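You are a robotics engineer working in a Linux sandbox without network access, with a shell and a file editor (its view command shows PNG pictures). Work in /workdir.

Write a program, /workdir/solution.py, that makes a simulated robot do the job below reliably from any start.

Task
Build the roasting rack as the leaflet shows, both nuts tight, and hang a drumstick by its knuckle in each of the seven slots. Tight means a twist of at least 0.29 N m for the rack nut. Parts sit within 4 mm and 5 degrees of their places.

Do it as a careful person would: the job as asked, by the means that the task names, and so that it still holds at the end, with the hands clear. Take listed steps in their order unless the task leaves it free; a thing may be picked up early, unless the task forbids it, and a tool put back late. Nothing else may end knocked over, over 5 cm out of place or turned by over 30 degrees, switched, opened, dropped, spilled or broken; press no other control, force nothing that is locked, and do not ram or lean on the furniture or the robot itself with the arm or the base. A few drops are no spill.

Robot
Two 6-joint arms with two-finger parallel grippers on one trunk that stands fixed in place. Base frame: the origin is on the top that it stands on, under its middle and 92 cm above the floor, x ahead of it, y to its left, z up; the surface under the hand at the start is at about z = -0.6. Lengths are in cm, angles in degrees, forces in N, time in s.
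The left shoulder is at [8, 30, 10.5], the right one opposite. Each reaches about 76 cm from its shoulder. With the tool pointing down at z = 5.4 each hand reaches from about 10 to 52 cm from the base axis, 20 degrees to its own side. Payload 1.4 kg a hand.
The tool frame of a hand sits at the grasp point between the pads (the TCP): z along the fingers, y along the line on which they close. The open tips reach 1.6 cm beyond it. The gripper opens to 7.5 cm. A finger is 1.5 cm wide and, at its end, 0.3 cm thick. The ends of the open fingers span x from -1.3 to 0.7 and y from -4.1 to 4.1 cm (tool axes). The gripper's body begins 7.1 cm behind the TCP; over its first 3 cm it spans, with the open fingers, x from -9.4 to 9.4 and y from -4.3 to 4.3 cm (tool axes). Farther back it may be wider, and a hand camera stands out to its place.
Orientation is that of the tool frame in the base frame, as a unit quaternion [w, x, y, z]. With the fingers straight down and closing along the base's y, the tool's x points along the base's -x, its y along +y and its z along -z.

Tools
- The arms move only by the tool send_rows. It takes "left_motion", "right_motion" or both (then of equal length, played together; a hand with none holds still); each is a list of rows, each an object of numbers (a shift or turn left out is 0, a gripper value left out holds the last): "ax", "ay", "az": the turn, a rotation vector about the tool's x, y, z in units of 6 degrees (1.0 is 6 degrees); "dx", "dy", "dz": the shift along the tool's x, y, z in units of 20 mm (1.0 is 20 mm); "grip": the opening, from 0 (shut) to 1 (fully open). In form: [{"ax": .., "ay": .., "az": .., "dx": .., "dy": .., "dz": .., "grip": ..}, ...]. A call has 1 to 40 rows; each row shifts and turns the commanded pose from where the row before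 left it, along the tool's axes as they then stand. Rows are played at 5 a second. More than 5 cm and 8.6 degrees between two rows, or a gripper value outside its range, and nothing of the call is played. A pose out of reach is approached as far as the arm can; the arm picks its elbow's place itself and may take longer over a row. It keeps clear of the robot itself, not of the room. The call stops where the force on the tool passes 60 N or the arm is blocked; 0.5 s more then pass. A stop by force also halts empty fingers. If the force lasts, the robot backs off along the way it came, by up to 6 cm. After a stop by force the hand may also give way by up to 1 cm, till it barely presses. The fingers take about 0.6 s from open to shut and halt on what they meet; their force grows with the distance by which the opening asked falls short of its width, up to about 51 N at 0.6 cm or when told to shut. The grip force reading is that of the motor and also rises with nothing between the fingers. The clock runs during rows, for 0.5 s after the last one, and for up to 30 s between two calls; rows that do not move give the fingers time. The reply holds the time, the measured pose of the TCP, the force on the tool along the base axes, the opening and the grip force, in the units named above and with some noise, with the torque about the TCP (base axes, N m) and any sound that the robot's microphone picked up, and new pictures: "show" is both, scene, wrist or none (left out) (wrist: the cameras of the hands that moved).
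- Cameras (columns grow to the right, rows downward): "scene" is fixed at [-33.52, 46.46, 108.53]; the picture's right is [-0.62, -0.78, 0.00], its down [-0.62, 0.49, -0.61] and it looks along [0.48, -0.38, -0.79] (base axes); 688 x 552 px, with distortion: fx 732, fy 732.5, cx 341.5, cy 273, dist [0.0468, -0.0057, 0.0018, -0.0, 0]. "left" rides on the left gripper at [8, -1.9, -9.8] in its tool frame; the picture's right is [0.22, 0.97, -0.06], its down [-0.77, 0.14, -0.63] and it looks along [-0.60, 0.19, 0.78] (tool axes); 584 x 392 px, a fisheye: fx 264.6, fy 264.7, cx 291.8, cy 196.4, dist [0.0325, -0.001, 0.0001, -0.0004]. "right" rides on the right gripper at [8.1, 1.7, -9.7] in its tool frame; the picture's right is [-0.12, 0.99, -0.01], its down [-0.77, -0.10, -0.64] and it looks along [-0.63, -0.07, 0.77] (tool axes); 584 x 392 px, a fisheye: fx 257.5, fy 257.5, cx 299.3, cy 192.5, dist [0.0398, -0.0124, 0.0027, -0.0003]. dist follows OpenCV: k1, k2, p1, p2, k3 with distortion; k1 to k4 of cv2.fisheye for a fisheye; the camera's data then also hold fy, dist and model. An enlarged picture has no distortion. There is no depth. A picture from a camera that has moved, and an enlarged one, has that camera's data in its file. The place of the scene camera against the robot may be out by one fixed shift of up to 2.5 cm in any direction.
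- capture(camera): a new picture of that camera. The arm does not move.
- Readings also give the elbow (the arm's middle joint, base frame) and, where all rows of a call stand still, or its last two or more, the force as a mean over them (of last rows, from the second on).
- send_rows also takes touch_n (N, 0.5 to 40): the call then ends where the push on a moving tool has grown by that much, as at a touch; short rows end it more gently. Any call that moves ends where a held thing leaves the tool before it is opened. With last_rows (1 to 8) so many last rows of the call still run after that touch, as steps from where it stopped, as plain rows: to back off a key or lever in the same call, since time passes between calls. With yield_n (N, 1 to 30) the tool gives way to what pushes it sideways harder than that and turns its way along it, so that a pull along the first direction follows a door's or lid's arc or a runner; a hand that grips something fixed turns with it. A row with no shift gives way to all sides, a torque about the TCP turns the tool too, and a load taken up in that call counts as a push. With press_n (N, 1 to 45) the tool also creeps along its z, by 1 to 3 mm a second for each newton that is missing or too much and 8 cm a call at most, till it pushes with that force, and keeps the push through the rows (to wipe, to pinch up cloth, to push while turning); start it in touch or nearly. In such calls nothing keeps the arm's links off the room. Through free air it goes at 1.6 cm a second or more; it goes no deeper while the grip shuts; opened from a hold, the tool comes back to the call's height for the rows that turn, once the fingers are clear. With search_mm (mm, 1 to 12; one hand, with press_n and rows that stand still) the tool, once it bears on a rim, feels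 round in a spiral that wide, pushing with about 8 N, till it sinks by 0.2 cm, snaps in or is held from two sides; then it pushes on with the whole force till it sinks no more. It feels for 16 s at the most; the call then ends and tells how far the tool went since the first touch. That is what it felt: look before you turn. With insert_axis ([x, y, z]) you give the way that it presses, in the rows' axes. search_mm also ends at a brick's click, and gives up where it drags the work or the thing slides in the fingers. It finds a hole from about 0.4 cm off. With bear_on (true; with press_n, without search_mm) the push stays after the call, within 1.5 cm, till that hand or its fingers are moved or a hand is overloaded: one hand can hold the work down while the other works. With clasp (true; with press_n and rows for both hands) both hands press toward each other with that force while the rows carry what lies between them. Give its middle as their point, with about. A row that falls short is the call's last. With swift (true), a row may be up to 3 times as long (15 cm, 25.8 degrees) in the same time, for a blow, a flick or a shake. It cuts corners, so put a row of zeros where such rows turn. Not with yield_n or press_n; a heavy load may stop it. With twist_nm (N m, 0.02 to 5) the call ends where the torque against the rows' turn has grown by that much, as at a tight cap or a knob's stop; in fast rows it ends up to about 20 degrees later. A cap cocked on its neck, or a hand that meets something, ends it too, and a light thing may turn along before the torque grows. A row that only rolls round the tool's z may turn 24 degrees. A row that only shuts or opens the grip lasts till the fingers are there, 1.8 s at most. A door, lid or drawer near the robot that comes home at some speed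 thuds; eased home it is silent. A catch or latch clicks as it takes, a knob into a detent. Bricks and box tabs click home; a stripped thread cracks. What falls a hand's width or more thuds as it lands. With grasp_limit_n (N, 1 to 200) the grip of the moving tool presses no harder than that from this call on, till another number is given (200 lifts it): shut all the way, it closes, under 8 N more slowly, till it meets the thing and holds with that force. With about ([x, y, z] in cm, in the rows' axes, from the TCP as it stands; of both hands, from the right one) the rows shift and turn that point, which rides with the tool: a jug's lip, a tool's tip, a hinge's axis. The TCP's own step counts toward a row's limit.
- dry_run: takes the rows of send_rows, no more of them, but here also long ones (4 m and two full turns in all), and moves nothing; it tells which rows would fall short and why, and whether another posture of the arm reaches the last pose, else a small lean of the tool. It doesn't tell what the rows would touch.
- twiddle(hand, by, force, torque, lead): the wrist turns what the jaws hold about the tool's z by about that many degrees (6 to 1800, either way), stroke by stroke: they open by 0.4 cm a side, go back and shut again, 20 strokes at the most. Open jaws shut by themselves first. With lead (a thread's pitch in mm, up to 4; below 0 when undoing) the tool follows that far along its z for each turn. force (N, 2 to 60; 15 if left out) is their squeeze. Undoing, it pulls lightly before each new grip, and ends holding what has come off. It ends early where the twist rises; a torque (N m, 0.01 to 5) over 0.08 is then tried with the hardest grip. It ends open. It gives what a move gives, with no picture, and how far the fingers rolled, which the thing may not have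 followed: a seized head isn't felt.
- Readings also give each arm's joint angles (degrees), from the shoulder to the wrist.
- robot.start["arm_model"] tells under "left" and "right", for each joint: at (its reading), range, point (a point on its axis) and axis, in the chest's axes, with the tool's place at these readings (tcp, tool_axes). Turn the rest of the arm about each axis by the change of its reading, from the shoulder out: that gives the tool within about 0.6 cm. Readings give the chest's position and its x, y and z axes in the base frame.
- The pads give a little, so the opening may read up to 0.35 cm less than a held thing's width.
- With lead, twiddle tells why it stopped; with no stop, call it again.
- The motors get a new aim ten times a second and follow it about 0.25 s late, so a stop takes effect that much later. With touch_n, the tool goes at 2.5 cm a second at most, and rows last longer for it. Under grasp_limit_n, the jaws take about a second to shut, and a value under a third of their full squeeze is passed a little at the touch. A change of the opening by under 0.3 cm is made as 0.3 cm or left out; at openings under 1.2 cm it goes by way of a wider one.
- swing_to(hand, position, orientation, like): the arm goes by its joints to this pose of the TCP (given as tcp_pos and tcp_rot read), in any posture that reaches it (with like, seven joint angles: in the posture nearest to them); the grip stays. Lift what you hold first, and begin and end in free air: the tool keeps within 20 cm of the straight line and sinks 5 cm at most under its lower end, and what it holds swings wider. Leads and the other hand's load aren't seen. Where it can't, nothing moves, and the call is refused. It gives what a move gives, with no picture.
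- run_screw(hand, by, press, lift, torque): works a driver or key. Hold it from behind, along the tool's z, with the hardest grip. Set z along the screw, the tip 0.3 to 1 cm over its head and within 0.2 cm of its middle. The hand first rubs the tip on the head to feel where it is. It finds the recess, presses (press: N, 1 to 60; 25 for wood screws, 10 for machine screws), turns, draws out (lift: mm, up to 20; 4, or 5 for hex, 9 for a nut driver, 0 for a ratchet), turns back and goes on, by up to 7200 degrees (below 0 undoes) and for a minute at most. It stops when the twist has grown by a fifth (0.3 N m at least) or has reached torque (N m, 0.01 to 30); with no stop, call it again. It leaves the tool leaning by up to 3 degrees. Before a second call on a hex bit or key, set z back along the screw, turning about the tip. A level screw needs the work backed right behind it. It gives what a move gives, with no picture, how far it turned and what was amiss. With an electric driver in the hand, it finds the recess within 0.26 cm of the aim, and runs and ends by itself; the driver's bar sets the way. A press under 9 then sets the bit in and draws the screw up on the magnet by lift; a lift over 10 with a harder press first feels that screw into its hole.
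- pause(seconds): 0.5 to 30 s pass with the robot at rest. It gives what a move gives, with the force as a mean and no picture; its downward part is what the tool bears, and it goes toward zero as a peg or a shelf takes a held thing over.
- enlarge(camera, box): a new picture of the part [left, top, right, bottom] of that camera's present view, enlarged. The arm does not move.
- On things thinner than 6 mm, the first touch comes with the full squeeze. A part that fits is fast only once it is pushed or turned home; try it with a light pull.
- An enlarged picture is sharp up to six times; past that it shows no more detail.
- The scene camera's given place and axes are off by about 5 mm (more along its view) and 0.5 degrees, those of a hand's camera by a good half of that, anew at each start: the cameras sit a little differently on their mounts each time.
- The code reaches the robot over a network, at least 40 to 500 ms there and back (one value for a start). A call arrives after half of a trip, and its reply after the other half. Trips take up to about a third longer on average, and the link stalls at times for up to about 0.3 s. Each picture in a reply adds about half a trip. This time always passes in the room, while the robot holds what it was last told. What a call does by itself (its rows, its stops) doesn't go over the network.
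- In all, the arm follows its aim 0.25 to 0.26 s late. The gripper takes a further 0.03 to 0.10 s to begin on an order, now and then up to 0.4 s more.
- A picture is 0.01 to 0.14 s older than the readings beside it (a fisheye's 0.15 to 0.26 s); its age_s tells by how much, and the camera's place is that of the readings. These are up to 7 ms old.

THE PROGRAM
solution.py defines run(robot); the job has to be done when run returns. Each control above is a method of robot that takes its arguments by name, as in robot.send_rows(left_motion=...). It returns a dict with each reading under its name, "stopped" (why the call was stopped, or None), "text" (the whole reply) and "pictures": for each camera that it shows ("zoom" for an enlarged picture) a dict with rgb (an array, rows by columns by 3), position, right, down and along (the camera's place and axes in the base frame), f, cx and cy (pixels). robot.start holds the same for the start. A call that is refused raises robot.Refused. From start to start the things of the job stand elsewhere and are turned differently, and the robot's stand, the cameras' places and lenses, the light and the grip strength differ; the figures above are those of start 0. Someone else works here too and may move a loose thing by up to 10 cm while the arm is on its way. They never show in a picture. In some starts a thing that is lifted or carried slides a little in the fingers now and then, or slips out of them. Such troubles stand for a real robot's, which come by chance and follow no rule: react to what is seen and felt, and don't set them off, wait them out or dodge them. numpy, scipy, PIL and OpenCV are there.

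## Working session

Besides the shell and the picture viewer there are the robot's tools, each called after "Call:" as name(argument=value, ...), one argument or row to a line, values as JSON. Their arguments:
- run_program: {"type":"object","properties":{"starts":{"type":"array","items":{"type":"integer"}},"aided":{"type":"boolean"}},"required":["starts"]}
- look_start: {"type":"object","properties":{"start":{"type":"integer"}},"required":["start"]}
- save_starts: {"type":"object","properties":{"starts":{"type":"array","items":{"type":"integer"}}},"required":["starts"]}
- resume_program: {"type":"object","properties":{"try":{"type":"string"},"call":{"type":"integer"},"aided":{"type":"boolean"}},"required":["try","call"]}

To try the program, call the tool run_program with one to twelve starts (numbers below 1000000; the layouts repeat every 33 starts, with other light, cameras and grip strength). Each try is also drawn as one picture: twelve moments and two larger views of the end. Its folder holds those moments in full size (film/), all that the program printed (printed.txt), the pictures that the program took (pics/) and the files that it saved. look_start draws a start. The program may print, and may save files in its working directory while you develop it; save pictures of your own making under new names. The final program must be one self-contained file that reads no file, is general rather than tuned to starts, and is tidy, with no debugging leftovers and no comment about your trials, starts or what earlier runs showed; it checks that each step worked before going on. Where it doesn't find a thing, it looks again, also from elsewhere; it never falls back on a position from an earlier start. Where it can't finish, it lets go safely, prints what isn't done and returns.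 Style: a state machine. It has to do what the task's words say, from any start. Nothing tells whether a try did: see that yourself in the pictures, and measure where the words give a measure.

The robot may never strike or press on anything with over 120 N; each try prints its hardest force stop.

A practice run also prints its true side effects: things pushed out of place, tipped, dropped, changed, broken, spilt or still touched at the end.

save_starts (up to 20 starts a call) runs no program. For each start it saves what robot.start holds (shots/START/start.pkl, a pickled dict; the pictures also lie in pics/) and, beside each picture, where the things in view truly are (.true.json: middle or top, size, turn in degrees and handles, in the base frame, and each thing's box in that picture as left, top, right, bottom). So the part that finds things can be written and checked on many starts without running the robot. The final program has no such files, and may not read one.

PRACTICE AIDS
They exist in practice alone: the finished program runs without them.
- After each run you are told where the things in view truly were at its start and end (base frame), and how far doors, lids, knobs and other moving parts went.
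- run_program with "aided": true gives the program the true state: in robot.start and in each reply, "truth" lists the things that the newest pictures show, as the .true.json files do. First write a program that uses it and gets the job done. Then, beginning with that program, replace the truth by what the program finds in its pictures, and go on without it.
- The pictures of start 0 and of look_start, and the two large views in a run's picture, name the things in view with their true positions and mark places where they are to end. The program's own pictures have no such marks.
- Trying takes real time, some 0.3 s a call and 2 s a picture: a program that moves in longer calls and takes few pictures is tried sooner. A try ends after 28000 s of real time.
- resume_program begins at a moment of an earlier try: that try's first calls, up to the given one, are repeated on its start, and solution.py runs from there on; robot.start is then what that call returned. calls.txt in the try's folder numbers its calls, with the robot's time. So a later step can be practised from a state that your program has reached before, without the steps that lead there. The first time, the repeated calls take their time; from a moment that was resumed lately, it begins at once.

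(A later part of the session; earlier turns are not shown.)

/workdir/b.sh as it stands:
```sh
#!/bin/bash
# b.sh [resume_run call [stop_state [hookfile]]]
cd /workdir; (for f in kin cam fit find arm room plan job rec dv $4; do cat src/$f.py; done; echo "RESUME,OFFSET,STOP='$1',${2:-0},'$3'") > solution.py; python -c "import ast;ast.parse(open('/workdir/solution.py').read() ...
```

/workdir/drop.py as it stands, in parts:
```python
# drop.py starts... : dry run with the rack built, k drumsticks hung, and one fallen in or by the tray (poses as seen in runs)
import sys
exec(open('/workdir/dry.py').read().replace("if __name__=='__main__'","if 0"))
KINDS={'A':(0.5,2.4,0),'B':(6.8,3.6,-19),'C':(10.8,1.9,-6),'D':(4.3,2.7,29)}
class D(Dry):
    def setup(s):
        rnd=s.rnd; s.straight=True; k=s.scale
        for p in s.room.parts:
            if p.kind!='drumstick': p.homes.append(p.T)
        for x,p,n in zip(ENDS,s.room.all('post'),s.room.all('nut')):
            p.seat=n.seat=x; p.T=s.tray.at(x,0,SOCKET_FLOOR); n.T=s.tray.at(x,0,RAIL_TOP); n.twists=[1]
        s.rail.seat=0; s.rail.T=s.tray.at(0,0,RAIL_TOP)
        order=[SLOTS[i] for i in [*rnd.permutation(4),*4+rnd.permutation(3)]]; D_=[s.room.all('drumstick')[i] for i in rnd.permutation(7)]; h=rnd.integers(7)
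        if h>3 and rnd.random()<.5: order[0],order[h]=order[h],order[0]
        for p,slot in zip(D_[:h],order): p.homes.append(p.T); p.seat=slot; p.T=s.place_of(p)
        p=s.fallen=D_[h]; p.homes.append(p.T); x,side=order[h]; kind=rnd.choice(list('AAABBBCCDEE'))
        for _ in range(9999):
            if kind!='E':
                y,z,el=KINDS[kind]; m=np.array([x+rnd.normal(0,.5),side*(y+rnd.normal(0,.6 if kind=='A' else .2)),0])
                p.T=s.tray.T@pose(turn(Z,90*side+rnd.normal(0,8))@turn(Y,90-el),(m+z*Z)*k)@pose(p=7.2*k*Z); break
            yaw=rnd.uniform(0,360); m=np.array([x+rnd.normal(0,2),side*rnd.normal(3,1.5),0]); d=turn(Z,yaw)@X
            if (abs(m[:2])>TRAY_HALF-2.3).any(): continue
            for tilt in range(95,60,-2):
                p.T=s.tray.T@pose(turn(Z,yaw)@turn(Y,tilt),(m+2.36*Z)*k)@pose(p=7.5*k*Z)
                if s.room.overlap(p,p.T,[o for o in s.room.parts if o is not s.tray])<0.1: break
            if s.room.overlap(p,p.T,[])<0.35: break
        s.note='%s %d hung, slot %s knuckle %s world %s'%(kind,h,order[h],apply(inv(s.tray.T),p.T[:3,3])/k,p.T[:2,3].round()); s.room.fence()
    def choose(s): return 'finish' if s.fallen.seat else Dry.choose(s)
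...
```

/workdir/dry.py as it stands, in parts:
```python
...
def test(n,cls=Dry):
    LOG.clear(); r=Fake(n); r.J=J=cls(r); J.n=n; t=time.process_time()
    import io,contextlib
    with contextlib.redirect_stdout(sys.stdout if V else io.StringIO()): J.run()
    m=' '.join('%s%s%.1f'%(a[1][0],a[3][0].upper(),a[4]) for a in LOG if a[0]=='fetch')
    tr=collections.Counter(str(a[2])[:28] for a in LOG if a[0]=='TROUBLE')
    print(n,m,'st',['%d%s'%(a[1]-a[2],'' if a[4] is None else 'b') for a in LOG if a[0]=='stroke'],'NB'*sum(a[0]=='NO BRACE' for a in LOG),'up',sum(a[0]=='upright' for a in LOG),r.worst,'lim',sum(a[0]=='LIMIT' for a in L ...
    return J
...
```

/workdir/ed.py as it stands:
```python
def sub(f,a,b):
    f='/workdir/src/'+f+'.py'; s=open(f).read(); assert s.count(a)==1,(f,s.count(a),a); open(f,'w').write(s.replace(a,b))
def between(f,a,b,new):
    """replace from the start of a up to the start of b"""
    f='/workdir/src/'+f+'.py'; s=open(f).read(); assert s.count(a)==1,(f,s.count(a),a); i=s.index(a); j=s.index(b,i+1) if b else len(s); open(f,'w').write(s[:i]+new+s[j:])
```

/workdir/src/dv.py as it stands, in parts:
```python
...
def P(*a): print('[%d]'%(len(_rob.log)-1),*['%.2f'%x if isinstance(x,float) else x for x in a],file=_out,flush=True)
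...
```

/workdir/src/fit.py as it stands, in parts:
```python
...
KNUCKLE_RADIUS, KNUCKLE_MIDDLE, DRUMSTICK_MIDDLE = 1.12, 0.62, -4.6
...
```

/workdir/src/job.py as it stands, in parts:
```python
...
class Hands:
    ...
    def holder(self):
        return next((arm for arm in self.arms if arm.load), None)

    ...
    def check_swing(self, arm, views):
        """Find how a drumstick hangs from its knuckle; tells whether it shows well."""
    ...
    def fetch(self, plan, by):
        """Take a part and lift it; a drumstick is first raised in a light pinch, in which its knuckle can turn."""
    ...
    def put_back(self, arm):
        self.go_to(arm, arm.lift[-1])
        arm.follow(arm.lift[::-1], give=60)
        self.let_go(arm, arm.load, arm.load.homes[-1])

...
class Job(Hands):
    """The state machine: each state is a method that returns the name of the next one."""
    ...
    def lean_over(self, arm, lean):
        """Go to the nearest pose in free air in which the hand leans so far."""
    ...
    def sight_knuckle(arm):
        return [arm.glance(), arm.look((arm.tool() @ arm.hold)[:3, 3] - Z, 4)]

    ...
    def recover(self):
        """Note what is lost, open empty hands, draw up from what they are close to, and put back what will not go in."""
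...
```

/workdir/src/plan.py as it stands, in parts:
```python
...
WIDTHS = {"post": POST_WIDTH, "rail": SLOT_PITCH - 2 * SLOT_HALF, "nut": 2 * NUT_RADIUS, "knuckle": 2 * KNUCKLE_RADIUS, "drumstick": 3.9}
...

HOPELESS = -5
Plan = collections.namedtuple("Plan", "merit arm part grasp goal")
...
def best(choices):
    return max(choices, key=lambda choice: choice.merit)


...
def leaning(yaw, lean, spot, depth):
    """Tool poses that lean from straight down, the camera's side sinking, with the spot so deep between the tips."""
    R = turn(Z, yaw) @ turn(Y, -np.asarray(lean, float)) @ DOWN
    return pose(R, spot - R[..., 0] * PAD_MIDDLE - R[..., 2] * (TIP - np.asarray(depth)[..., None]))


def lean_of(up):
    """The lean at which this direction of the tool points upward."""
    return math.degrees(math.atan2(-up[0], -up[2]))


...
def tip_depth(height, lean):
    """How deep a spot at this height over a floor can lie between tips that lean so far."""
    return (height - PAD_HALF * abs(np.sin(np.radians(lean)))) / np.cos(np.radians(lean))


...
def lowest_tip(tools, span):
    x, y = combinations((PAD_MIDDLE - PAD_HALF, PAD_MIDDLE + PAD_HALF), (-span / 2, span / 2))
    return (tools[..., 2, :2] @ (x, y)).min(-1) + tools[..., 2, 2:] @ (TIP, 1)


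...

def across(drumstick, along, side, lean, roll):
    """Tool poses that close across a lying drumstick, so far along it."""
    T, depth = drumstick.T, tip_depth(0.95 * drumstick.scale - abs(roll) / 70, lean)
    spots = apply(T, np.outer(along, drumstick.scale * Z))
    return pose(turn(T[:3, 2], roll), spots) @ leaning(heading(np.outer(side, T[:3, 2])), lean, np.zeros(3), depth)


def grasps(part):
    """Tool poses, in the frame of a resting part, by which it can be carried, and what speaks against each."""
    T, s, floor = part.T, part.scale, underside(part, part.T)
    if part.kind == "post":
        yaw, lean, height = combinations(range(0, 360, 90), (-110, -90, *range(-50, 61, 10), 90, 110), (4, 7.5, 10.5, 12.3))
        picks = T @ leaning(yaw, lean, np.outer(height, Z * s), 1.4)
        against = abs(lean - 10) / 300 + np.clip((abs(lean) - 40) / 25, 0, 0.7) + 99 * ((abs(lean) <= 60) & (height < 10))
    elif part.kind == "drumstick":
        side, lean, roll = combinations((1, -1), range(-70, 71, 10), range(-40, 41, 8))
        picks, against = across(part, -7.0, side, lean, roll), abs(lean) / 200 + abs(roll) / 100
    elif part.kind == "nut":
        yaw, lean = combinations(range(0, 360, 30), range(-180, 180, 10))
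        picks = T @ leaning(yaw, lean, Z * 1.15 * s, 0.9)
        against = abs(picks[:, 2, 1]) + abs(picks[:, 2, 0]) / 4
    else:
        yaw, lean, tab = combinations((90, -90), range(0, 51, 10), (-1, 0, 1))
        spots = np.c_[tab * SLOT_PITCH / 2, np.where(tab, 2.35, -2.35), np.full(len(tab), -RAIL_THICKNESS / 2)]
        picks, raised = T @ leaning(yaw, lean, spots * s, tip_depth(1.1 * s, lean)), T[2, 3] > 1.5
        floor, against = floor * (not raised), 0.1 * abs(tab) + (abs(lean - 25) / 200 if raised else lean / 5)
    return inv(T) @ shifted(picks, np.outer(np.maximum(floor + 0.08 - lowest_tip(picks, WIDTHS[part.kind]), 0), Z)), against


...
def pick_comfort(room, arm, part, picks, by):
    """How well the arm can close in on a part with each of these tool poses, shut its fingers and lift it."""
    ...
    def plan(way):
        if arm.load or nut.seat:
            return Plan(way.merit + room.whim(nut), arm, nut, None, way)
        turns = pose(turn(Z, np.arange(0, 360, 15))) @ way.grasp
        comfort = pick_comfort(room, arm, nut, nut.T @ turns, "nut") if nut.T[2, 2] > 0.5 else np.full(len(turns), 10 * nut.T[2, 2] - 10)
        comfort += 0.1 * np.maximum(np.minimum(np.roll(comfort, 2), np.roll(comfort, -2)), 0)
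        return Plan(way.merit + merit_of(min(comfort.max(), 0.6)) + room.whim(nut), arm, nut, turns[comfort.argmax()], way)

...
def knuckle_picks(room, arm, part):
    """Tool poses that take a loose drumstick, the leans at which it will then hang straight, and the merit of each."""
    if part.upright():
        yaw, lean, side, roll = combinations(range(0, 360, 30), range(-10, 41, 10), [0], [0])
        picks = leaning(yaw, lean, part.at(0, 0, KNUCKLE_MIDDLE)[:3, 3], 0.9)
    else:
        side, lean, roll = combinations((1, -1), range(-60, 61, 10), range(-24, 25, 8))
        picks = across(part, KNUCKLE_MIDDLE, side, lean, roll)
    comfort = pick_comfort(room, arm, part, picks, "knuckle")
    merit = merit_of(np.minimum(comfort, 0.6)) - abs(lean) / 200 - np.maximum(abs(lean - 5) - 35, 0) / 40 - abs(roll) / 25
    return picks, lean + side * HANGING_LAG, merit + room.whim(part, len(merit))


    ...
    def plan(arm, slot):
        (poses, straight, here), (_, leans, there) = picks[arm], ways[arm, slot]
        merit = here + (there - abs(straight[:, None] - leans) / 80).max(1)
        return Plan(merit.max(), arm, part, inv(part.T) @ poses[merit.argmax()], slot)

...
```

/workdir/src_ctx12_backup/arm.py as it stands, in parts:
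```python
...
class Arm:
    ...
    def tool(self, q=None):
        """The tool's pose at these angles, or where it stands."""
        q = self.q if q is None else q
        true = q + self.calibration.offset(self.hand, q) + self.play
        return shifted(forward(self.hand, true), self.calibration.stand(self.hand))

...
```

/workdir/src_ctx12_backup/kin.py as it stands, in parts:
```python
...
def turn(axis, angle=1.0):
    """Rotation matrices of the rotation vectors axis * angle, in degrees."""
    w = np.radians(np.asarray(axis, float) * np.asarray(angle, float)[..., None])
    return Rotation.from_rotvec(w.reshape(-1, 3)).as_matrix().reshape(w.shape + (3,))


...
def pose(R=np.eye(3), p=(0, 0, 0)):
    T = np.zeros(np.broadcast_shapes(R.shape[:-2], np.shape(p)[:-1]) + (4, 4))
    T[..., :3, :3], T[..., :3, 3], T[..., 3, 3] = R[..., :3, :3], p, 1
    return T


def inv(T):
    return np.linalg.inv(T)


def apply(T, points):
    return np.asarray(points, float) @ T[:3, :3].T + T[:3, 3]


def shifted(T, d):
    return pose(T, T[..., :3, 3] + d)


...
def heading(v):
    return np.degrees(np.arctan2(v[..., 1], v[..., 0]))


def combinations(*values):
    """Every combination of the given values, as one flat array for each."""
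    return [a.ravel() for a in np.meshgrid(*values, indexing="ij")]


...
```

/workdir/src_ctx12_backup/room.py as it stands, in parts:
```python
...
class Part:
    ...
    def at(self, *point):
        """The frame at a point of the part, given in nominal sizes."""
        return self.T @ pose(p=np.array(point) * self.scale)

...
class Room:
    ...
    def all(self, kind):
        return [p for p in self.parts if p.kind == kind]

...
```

```bash
cd /workdir; cat > t_sk.py <<'E'
import sys
exec(open('/workdir/drop.py').read().replace("\nif __name__=='__main__'","\nif 0"))
_before=before
class E(D):
    def choose(s):
        global before
        p=s.fallen; out=[]
        def ev(skews,rolls,leans,along=KNUCKLE_MIDDLE,by='knuckle'):
            side,lean,roll,skew=combinations((1,-1),leans,rolls,skews)
            picks=across(p,along,side,lean,roll); c=p.at(0,0,along)[:3,3]
            picks=pose(p=c)@pose(turn(Z,skew))@pose(p=-c)@picks
            ok=lowest_tip(picks,4.2)>-0.6
            return max(pick_comfort(s.room,a,p,picks[ok],by).max() for a in s.arms)
        L=range(-60,61,10)
        out=[ev([0],range(-24,25,8),L)]
        if out[0]<0.25:
            out+=[ev([0],range(-48,49,8),L),ev([0],range(-24,25,8),range(-90,91,10)),ev([-12,0,12],range(-24,25,8),L),ev([-24,-12,0,12,24],range(-24,25,8),L),ev(range(-45,46,15),range(-48,49,12),L),ev([0],range(-40,41,8),range(-70,71,10),-7.,'drumstick'),ev(range(-45,46,15),range(-48,49,12),L,-7.,'drumstick')]
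            before=lambda part,picks,share=1.:shifted(picks,-4.5*share*picks[...,:3,2])
            out+=[ev([0],range(-24,25,8),L),ev([-24,-12,0,12,24],range(-48,49,8),range(-90,91,10)),ev(range(-45,46,15),range(-48,49,12),range(-90,91,10),-7.,'drumstick')]
            before=_before
        s.out=out
for n in sys.argv[1:]:
    import io
    with contextlib.redirect_stdout(io.StringIO()): J=test(int(n),E)
    print(n,J.note,'|',*['%.2f'%x for x in J.out],'*'*(len(J.out)>1),flush=True)
E
(python t_sk.py $(seq 0 2 131) > /tmp/a &  python t_sk.py $(seq 1 2 131) > /tmp/b; wait); cat /tmp/a /tmp/b | wc -l; echo "base roll48 lean90 sk12 sk24 sk45r48 meat meatsk | axis: base all meat"; grep -h '\*' /tmp/a /tmp/b | sort -k2,2 -k1,1n | sed -e 's/  */ /g' -e 's/ hung, slot//' -e 's/knuckle//' -e 's/world//'
```

```text
132
base roll48 lean90 sk12 sk24 sk45r48 meat meatsk | axis: base all meat
0 A 0 (8.7, -1)  [ 8.1 -7.8 2.4]  [13. -4.] | 0.15 0.50 0.15 0.80 0.96 0.94 -0.01 -0.00 0.24 0.96 -0.00 *
5 A 5 (0.0, 1)  [-0.3 7. 2.4]  [30. 0.] | 0.07 0.07 0.07 0.37 0.37 0.53 -0.01 -0.00 0.07 0.55 -0.01 *
28 A 4 (5.8, 1)  [5.2 7.2 2.4]  [30. -7.] | 0.19 0.19 0.19 0.19 0.19 0.71 -0.06 -0.00 0.11 0.47 -0.00 *
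35 A 3 (-8.7, -1)  [-10.1 -7.7 2.4]  [10. -6.] | -0.00 -0.00 -0.00 0.35 0.42 0.32 -0.05 -0.01 -0.01 0.52 -0.01 *
37 A 1 (2.9, -1)  [ 1.3 -8.7 2.4]  [16. -4.] | -0.01 -0.00 -0.01 0.30 0.64 0.90 -0.00 -0.00 -0.01 0.63 -0.00 *
49 A 6 (-8.7, -1)  [-8.9 -6.8 2.4]  [14. -7.] | -0.04 -0.04 -0.00 0.15 0.39 0.54 -0.04 -0.00 -0.02 0.39 -0.01 *
59 A 3 (8.7, -1)  [ 6.6 -7.1 2.4]  [ 18. -28.] | -0.04 -0.01 -0.04 -0.01 -0.01 -0.01 -0.02 -0.00 -0.05 -0.00 -0.01 *
61 A 1 (2.9, -1)  [ 3.6 -7.6 2.4]  [15. -6.] | 0.19 0.19 0.19 0.53 0.53 0.73 -0.01 -0.00 0.42 0.56 -0.00 *
67 A 3 (-2.9, -1)  [-3. -7. 2.4]  [16. -8.] | 0.07 0.07 0.07 0.56 0.56 0.53 -0.01 -0.00 0.23 0.56 -0.00 *
72 A 6 (-8.7, -1)  [-11. -7. 2.4]  [15. 1.] | -0.05 -0.02 -0.05 -0.01 0.24 0.56 -0.03 -0.01 -0.04 0.22 -0.00 *
73 A 6 (-8.7, -1)  [-8.2 -8. 2.4]  [13. -3.] | -0.00 0.57 -0.00 0.34 0.67 0.71 -0.07 -0.00 -0.00 0.57 -0.01 *
83 A 4 (8.7, -1)  [ 7.7 -8.1 2.4]  [ 14. -23.] | -0.03 -0.02 -0.03 -0.00 -0.00 -0.01 -0.01 -0.00 -0.01 -0.00 -0.00 *
90 A 0 (8.7, -1)  [ 7.5 -6.7 2.4]  [ 23. -30.] | -0.16 -0.00 -0.16 -0.02 -0.00 -0.00 -0.19 -0.00 -0.15 -0.00 0.19 *
98 A 1 (-8.7, -1)  [-9.3 -6.7 2.4]  [ 16. -22.] | -0.06 -0.01 -0.06 -0.02 0.18 0.58 -0.11 -0.00 -0.04 0.57 -0.00 *
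104 A 2 (-8.7, -1)  [-7.8 -8.5 2.4]  [15. 6.] | -0.00 0.14 -0.00 0.31 0.92 0.95 -0.00 -0.00 0.10 0.92 -0.01 *
120 A 0 (-8.7, -1)  [-12. -6.9 2.4]  [17. 2.] | -0.04 -0.01 -0.04 -0.01 0.13 0.79 -0.18 -0.01 -0.07 0.42 -0.00 *
122 A 1 (-2.9, -1)  [-3.5 -7.4 2.4]  [12. 0.] | -0.01 -0.00 -0.01 -0.01 -0.01 -0.00 -0.01 -0.00 -0.01 -0.00 -0.00 *
2 B 0 (2.9, -1)  [ 3.6 -13.3 1.3]  [ 6. -20.] | -0.00 -0.00 -0.00 0.13 0.13 0.23 -0.01 -0.00 -0.00 0.13 -0.00 *
22 B 1 (8.7, -1)  [ 9.7 -13.7 1.3]  [ 8. -22.] | -0.04 0.00 -0.01 -0.01 -0.00 -0.00 -0.01 -0.00 -0.04 0.02 -0.00 *
25 B 0 (-2.9, -1)  [ -2.8 -13.7 1.3]  [ 7. -0.] | 0.18 0.18 0.18 0.18 0.18 0.11 -0.01 -0.01 0.18 0.18 -0.00 *
34 B 6 (-8.7, -1)  [ -9.1 -13.4 1.3]  [10. -3.] | 0.19 0.19 0.19 0.29 0.44 0.51 -0.00 0.02 0.19 0.42 -0.00 *
41 B 1 (2.9, -1)  [ 1.9 -13.4 1.3]  [ 9. -7.] | 0.24 0.24 0.24 0.33 0.44 0.50 -0.01 0.24 0.12 0.44 0.38 *
68 B 2 (2.9, -1)  [ 3.8 -13.3 1.3]  [ 6. -20.] | -0.00 0.01 -0.00 0.13 0.13 0.25 -0.00 -0.00 -0.00 0.13 -0.00 *
69 B 5 (2.9, -1)  [ 1.2 -13.3 1.3]  [ 9. -5.] | 0.09 0.09 0.09 0.27 0.45 0.45 -0.02 -0.00 0.08 0.41 -0.00 *
80 B 3 (8.7, -1)  [ 9.1 -14.1 1.3]  [ 15. -23.] | 0.21 0.21 0.21 0.29 0.29 0.51 0.62 0.56 0.21 0.29 0.80 *
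81 B 2 (2.9, -1)  [ 2. -13.1 1.3]  [ 7. -18.] | 0.20 0.20 0.20 0.30 0.35 0.45 -0.01 -0.00 0.15 0.32 -0.00 *
101 B 1 (8.7, -1)  [ 9.9 -14. 1.3]  [ 6. -26.] | -0.01 -0.01 -0.01 -0.00 -0.00 -0.00 -0.00 -0.00 -0.00 -0.00 -0.00 *
123 B 2 (2.9, -1)  [ 2.6 -13.6 1.3]  [ 15. -26.] | 0.06 0.06 0.06 0.16 0.16 0.06 -0.02 -0.00 0.06 0.16 -0.00 *
9 C 1 (2.9, -1)  [ 2.5 -18.1 1.1]  [ 0. -22.] | 0.07 0.07 0.07 0.23 0.23 0.26 -0.01 0.31 0.07 0.23 0.16 *
17 C 0 (8.7, -1)  [ 9.4 -17.7 1.1]  [ 5. -26.] | -0.01 -0.01 -0.01 -0.00 -0.00 -0.00 0.14 0.13 -0.02 -0.00 0.17 *
44 C 0 (-8.7, -1)  [-10.1 -18.1 1.1]  [ 5. -2.] | -0.00 -0.00 -0.00 -0.00 -0.00 0.06 0.08 0.79 -0.01 -0.00 1.00 *
48 C 4 (2.9, -1)  [ 4.8 -17.6 1.1]  [ 2. -21.] | 0.01 0.01 0.01 0.21 0.23 0.15 0.44 0.44 0.03 0.23 0.44 *
51 C 0 (-8.7, -1)  [ -7.2 -17.8 1.1]  [1. 3.] | -0.00 -0.00 -0.00 -0.00 -0.00 -0.01 -0.01 0.59 -0.00 -0.00 0.39 *
65 C 3 (-8.7, -1)  [ -8.7 -17.9 1.1]  [ 4. -21.] | -0.01 -0.01 -0.01 0.03 0.03 0.04 0.30 0.51 -0.00 0.03 0.51 *
76 C 5 (-2.9, -1)  [ -2.7 -18. 1.1]  [ 8. -1.] | 0.13 0.13 0.13 0.38 0.49 0.49 0.16 1.00 0.11 0.49 1.00 *
84 C 0 (2.9, -1)  [ 1.1 -18.1 1.1]  [ 1. -5.] | -0.00 -0.00 -0.00 -0.00 -0.00 -0.00 0.30 0.76 -0.02 -0.00 0.76 *
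107 C 3 (8.7, -1)  [ 7.1 -17.5 1.1]  [ 4. -11.] | 0.25 0.25 0.25 0.52 0.52 0.52 0.62 1.00 0.25 0.52 1.00 *
108 C 0 (8.7, -1)  [ 9. -17.5 1.1]  [ 2. -28.] | -0.00 -0.00 -0.00 -0.00 -0.00 -0.00 -0.00 -0.00 -0.00 -0.00 -0.00 *
125 C 3 (2.9, -1)  [ 4.3 -17.7 1.1]  [ 8. -27.] | -0.06 -0.01 -0.06 -0.01 -0.00 -0.00 0.14 0.27 -0.01 -0.00 0.33 *
131 C 3 (8.7, -1)  [ 8.3 -18.2 1.1]  [ 2. -39.] | 0.07 0.07 0.07 0.23 0.36 0.30 0.16 0.43 0.07 0.36 0.43 *
24 D 0 (2.9, -1)  [ 2.6 -10.7 6.2]  [ 18. -26.] | -0.03 -0.01 -0.03 0.06 0.41 0.88 -0.02 -0.00 -0.11 0.44 -0.00 *
57 D 1 (2.9, -1)  [ 2.5 -10.5 6.2]  [ 18. -25.] | -0.01 -0.01 -0.01 -0.01 0.52 0.86 -0.01 -0.00 -0.00 0.52 -0.00 *
8 E 3 (-2.9, -1)  [-9.8 1.1 3.3]  [25. 3.] | -0.18 -0.11 -0.18 -0.18 -0.18 -0.03 -0.02 -0.00 -0.15 0.24 -0.00 *
23 E 1 (2.9, -1)  [-0.6 3.6 1.7]  [24. -1.] | -0.00 -0.00 -0.00 -0.00 -0.00 -0.00 -0.01 -0.00 -0.04 -0.00 -0.00 *
32 E 5 (-8.7, -1)  [-4.8 -8. 2.8]  [ 14. -27.] | -0.02 -0.01 -0.02 -0.01 -0.00 -0.00 -0.00 -0.00 -0.01 0.07 -0.00 *
45 E 2 (2.9, -1)  [0.6 3.8 1.7]  [22. -1.] | 0.10 0.10 0.10 0.29 0.29 0.38 -0.02 -0.01 0.10 0.29 -0.01 *
74 E 4 (2.9, -1)  [-0.9 -2.9 1.7]  [20. -6.] | -0.11 -0.11 -0.04 -0.02 -0.00 -0.00 -0.01 -0.01 -0.00 -0.00 -0.00 *
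77 E 1 (8.7, -1)  [ 1.1 -2.1 1.7]  [ 21. -14.] | -0.01 -0.01 -0.01 -0.01 -0.01 -0.00 -0.01 -0.00 -0.01 -0.01 -0.00 *
86 E 3 (2.9, -1)  [-7.3 -5.1 1.7]  [19. -2.] | -0.07 -0.01 -0.07 -0.07 -0.07 -0.02 -0.04 -0.00 -0.35 -0.00 -0.00 *
99 E 4 (-5.8, 1)  [-4.8 -5.1 2.2]  [15. 8.] | -0.03 -0.03 -0.02 -0.03 -0.01 -0.00 0.43 0.43 -0.01 0.06 0.46 *
113 E 6 (2.9, -1)  [-1.3 2.5 1.7]  [29. -9.] | -0.02 -0.02 -0.02 -0.02 -0.02 -0.00 -0.05 -0.01 -0.02 -0.01 -0.00 *
114 E 4 (8.7, -1)  [ 0.1 -2.1 1.7]  [ 19. -18.] | -0.03 -0.00 -0.03 -0.01 -0.01 -0.00 -0.01 -0.00 -0.08 -0.00 -0.01 *
116 E 5 (0.0, 1)  [ 5. -3.4 1.7]  [ 18. -20.] | -0.02 -0.02 -0.02 -0.02 -0.00 -0.00 -0.00 0.24 -0.04 -0.00 0.24 *
119 E 3 (8.7, -1)  [ 0.8 -2.8 1.7]  [ 23. -10.] | -0.02 -0.02 -0.01 -0.00 -0.00 -0.01 -0.02 -0.00 -0.02 -0.00 -0.00 *
124 E 1 (-8.7, -1)  [-4.7 -6.1 6. ]  [14. 0.] | -0.06 -0.04 -0.06 -0.00 0.37 0.23 -0.01 -0.00 -0.01 0.12 -0.00 *
```

```bash
cd /workdir
cat > /tmp/e.py <<'E'
import sys; sys.path.insert(0,'/workdir')
from ed import *
between('plan','def across(','def grasps(','''def across(drumstick, along, side, lean, roll, skew):
    """Tool poses that close across a lying drumstick, so far along it."""
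    T, depth = drumstick.T, tip_depth(0.95 * drumstick.scale - abs(roll) / 70, lean)
    spots = pose(turn(Z, skew) @ turn(T[:3, 2], roll), apply(T, np.outer(along, drumstick.scale * Z)))
    return spots @ leaning(heading(np.outer(side, T[:3, 2])), lean, np.zeros(3), depth)


''')
sub('plan','''        side, lean, roll = combinations((1, -1), range(-70, 71, 10), range(-40, 41, 8))
        picks, against = across(part, -7.0, side, lean, roll), abs(lean) / 200 + abs(roll) / 100''','''        side, lean, roll, skew = combinations((1, -1), range(-70, 71, 10), range(-40, 41, 10), (-20, 0, 20))
        picks, against = across(part, -7.0, side, lean, roll, skew), abs(lean) / 200 + abs(roll) / 100 + abs(skew) / 40''')
sub('plan','''        yaw, lean, side, roll = combinations(range(0, 360, 30), range(-10, 41, 10), [0], [0])''','''        yaw, lean, side, roll, skew = combinations(range(0, 360, 30), range(-10, 41, 10), [0], [0], [0])''')
sub('plan','''        side, lean, roll = combinations((1, -1), range(-60, 61, 10), range(-24, 25, 8))
        picks = across(part, KNUCKLE_MIDDLE, side, lean, roll)''','''        side, lean, roll, skew = combinations((1, -1), range(-60, 61, 10), range(-24, 25, 8), SKEWS if part.homes or part.failures else [0])
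        picks = across(part, KNUCKLE_MIDDLE, side, lean, roll, skew)''')
sub('plan','''- abs(roll) / 25
''','''- abs(roll) / 25 - abs(skew) / 20
''')
sub('plan','HOPELESS = -5','HOPELESS, SKEWS = -5, range(-36, 37, 12)')
E
python /tmp/e.py
cat > src/h6.py <<'E'
def exp(s):
    global SKEWS
    for part,sk in zip(s.room.all('drumstick'),(12,-24,36,24,-36,48,-24)):
        SKEWS=[sk]; part.failures=1; w=s.room.whim; s.room.whim=lambda *a:0
        c=[]
        for arm in s.arms:
            poses,_,m=knuckle_picks(s.room,arm,part); c.append(Plan(m.max(),arm,part,inv(part.T)@poses[m.argmax()],None))
        del s.room.whim; plan=best(c); arm=plan.arm; s.part=part
        try:
            s.fetch(plan,'knuckle')
            for k in range(3):
                clear=s.check_swing(arm,s.sight_knuckle(arm))
                P('SKEW',sk,k,clear,'tilt',math.degrees(math.asin(arm.hold[1,2])),'slant',float(lean_of(arm.hold[:3,2])-lean_of(arm.tool()[2,:3])),apply(arm.hold,KNUCKLE_MIDDLE*s.scale*Z),arm.opening-WIDTHS['knuckle']*s.scale,arm.grip_force)
                if k<2: s.lean_over(arm,(45,0)[k])
            s.put_back(arm)
        except Trouble as t:
            P('SKEW',sk,'trouble',t); s.troubles.append(t); s.recover()
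            if s.holder(): s.put_back(s.holder())
    return None
Job.choose=exp
E
./b.sh "" 0 "" h6; (while true; do free -m | awk 'NR==2{printf "%s ",$3}'; ps -eo rss --sort=-rss | sed -n 2,4p | tr '\n' ' '; echo; sleep 30; done > /tmp/mem.log 2>&1 &)
```

```text
(no output)
```

Call:
run_program(
  starts=[3,4,5],
)

```text
start 3: the program ran to its end; ended at 609 s after 298 calls; force stops 0; side effects: none; picture: runs/040_start3/film.png
truly, at the start (base frame, cm): drip tray middle [23.1, -5.4, 0.7], turned -96.0 degrees; rack post middle [36.2, 5.9, 8.1], turned 84.0 degrees; rack post middle [33.8, -18.9, 8.1], turned 84.0 degrees; slotted rail middle [43.1, -7.6, 1.4], turned 91.0 degrees; chicken drumstick middle [21.3, 18.6, 1.8], turned -13.0 degrees; chicken drumstick middle [30.4, 20.6, 1.8], turned 0.0 degrees; chicken drumstick middle [38.2, 18.5, 1.8], turned 164.0 degrees; chicken drumstick middle [17.4, -30.8, 1.7], turned -6.0 degrees; chicken drumstick middle [24.5, -31.5, 1.7], turned -6.0 degrees; chicken drumstick middle [31.7, -32.2, 1.7], turned -6.0 degrees; chicken drumstick middle [38.9, -33.0, 1.7], turned -6.0 degrees; rack nut middle [36.4, 0.8, 0.9], turned 61.0 degrees; rack nut middle [34.6, -10.8, 0.9], turned -106.0 degrees; long chicken board middle [31.2, -32.9, -0.5], turned -92.0 degrees; short chicken board middle [29.1, 19.1, -0.4], turned -96.0 degrees; kettle switch middle [37.2, 37.7, 2.9], turned to 0.0 degrees (shut 0.0, open 14.0)
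truly, at the end (base frame, cm): drip tray middle [23.1, -5.4, 0.7], turned -96.0 degrees; rack post middle [36.2, 5.9, 8.1], turned 84.0 degrees; rack post middle [33.8, -18.9, 8.1], turned 84.0 degrees; slotted rail middle [43.1, -7.6, 1.5], turned 91.0 degrees; chicken drumstick middle [19.1, 18.4, 1.8], turned -10.0 degrees; chicken drumstick middle [29.1, 20.5, 1.8], turned 7.0 degrees; chicken drumstick middle [37.5, 21.9, 1.6], turned -170.0 degrees; chicken drumstick middle [22.2, -40.2, 1.2], turned -162.0 degrees; chicken drumstick middle [25.6, -31.2, 1.7], turned -14.0 degrees; chicken drumstick middle [31.7, -31.7, 1.7], turned -5.0 degrees; chicken drumstick middle [38.0, -32.5, 1.7], turned 2.0 degrees; rack nut middle [36.4, 0.8, 0.9], turned 61.0 degrees; rack nut middle [34.6, -10.8, 0.9], turned -106.0 degrees; long chicken board middle [31.2, -32.9, -0.5], turned -92.0 degrees; front left burner knob middle [17.5, -51.5, -0.1], turned to 0.0 degrees (shut 0.0, open 180.0); kettle lid middle [47.4, 42.0, 20.6], turned to -0.0 degrees (shut 0.0, open 82.0)
truly, parts that move: kettle switch turns from 0 (shut) to 14 (open) degrees: 0 at the start, 0 to 0 on the way, 0 at the end; kettle lid turns from 0 (shut) to 82 (open) degrees: -0 at the start, -0 to -0 on the way, -0 at the end; front left burner knob turns from 0 (shut) to 180 (open) degrees: 0 at the start, 0 to 0 on the way, 0 at the end; back left burner knob turns from 0 (shut) to 180 (open) degrees: 0 at the start, 0 to 0 on the way, 0 at the end
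choose: a pose is out of reach

start 4: the program ran to its end; ended at 533 s after 250 calls; force stops 0; side effects: none; picture: runs/040_start4/film.png
truly, at the start (base frame, cm): drip tray middle [24.7, -3.7, 0.8], turned -96.0 degrees; rack post middle [38.2, 8.1, 7.4], turned 88.0 degrees; rack post middle [37.6, -14.5, 7.4], turned -90.0 degrees; slotted rail middle [45.7, -3.1, 1.4], turned 78.0 degrees; chicken drumstick middle [26.7, 23.7, 1.8], turned -10.0 degrees; chicken drumstick middle [34.4, 22.1, 1.8], turned -2.0 degrees; chicken drumstick middle [43.1, 19.6, 1.8], turned -1.0 degrees; chicken drumstick middle [22.4, -27.2, 1.7], turned -179.0 degrees; chicken drumstick middle [28.6, -28.6, 1.7], turned 10.0 degrees; chicken drumstick middle [35.3, -29.5, 1.7], turned 14.0 degrees; chicken drumstick middle [45.0, -28.6, 1.7], turned 175.0 degrees; rack nut middle [40.1, 3.4, 0.9], turned 6.0 degrees; rack nut middle [38.7, -8.9, 0.9], turned -128.0 degrees; kettle switch middle [42.2, 39.2, 3.1], turned to 0.0 degrees (shut 0.0, open 14.0); long chicken board middle [33.0, -28.5, -0.3], turned -90.0 degrees; short chicken board middle [34.1, 21.0, -0.3], turned -97.0 degrees
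truly, at the end (base frame, cm): drip tray middle [24.7, -3.7, 0.8], turned -96.0 degrees; rack post middle [38.2, 8.1, 7.4], turned 88.0 degrees; rack post middle [37.6, -14.5, 7.4], turned -90.0 degrees; slotted rail middle [45.7, -3.1, 1.4], turned 78.0 degrees; chicken drumstick middle [25.2, 25.1, 1.8], turned 6.0 degrees; chicken drumstick middle [34.3, 22.6, 1.8], turned 5.0 degrees; chicken drumstick middle [41.9, 19.8, 1.8], turned 9.0 degrees; chicken drumstick middle [23.6, -27.4, 1.7], turned -173.0 degrees; chicken drumstick middle [28.6, -28.4, 1.7], turned 6.0 degrees; chicken drumstick middle [35.5, -29.2, 1.7], turned 4.0 degrees; chicken drumstick middle [44.6, -28.6, 1.7], turned 174.0 degrees; rack nut middle [40.1, 3.4, 0.9], turned 6.0 degrees; rack nut middle [38.7, -8.9, 0.9], turned -128.0 degrees; long chicken board middle [33.0, -28.5, -0.3], turned -90.0 degrees; top left unit drawer middle [13.4, -18.6, -14.2], slid to 0.0 (shut 0.0, open 47.5); front left burner knob middle [19.1, -49.2, 0.1], turned to 0.0 degrees (shut 0.0, open 180.0)
truly, parts that move: kettle switch turns from 0 (shut) to 14 (open) degrees: 0 at the start, 0 to 0 on the way, 0 at the end; kettle lid turns from 0 (shut) to 82 (open) degrees: -0 at the start, -0 to -0 on the way, -0 at the end; front left burner knob turns from 0 (shut) to 180 (open) degrees: 0 at the start, 0 to 0 on the way, 0 at the end; back left burner knob turns from 0 (shut) to 180 (open) degrees: 0 at the start, 0 to 0 on the way, 0 at the end; top left unit drawer slides from 0 (shut) to 475 (open) mm: 0 at the start, 0 to 0 on the way, 0 at the end

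start 5: the program ran to its end; ended at 474 s after 229 calls; force stops 0; side effects: none; picture: runs/040_start5/film.png
truly, at the start (base frame, cm): drip tray middle [23.4, -0.7, 0.9], turned -84.0 degrees; rack post middle [34.3, 15.0, 7.5], turned 90.0 degrees; rack post middle [36.6, -7.1, 7.5], turned 87.0 degrees; slotted rail middle [42.3, 4.2, 1.5], turned 97.0 degrees; chicken drumstick middle [20.7, 26.2, 1.8], turned -174.0 degrees; chicken drumstick middle [28.3, 27.0, 1.8], turned -174.0 degrees; chicken drumstick middle [35.8, 27.8, 1.8], turned -174.0 degrees; chicken drumstick middle [19.8, -27.0, 1.9], turned 168.0 degrees; chicken drumstick middle [29.1, -23.6, 1.9], turned 19.0 degrees; chicken drumstick middle [35.8, -25.1, 1.9], turned -164.0 degrees; chicken drumstick middle [42.7, -24.5, 1.9], turned -139.0 degrees; rack nut middle [36.2, 7.9, 1.1], turned -62.0 degrees; rack nut middle [33.6, -1.9, 1.1], turned -139.0 degrees; long chicken board middle [31.6, -24.4, -0.1], turned -83.0 degrees; short chicken board middle [28.3, 27.1, -0.2], turned -84.0 degrees; kettle switch middle [31.4, 46.4, 3.3], turned to 0.0 degrees (shut 0.0, open 14.0)
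truly, at the end (base frame, cm): drip tray middle [23.4, -0.7, 0.9], turned -84.0 degrees; rack post middle [34.3, 15.0, 7.5], turned 90.0 degrees; rack post middle [36.6, -7.1, 7.5], turned 87.0 degrees; slotted rail middle [42.3, 4.2, 1.5], turned 97.0 degrees; chicken drumstick middle [18.6, 26.0, 1.8], turned -166.0 degrees; chicken drumstick middle [26.2, 28.0, 1.8], turned 122.0 degrees; chicken drumstick middle [39.0, 36.3, 1.3], turned 136.0 degrees; chicken drumstick middle [20.6, -27.8, 1.9], turned 175.0 degrees; chicken drumstick middle [27.1, -26.3, 1.9], turned 34.0 degrees; chicken drumstick middle [29.3, -18.5, 1.9], turned -84.0 degrees; chicken drumstick middle [34.6, -21.6, 1.9], turned -88.0 degrees; rack nut middle [36.2, 7.9, 1.1], turned -62.0 degrees; rack nut middle [33.6, -1.9, 1.1], turned -139.0 degrees; long chicken board middle [31.6, -24.4, -0.1], turned -83.0 degrees; kettle lid middle [40.7, 52.2, 20.9], turned to -0.0 degrees (shut 0.0, open 82.0); top left unit drawer middle [14.7, -16.1, -14.0], slid to 0.0 (shut 0.0, open 47.5)
truly, parts that move: kettle switch turns from 0 (shut) to 14 (open) degrees: 0 at the start, 0 to 0 on the way, 0 at the end; kettle lid turns from 0 (shut) to 82 (open) degrees: -0 at the start, -0 to -0 on the way, -0 at the end; front left burner knob turns from 0 (shut) to 180 (open) degrees: 0 at the start, 0 to 0 on the way, 0 at the end; back left burner knob turns from 0 (shut) to 180 (open) degrees: 0 at the start, 0 to 0 on the way, 0 at the end; dial turns from 0 (shut) to 355 (open) degrees: 0 at the start, 0 to 0 on the way, 0 at the end; top left unit drawer slides from 0 (shut) to 475 (open) mm: 0 at the start, 0 to 0 on the way, 0 at the end
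choose: stopped in row 16 (left hand): the held thing left the tool; the commanded pose is now the measured one
```

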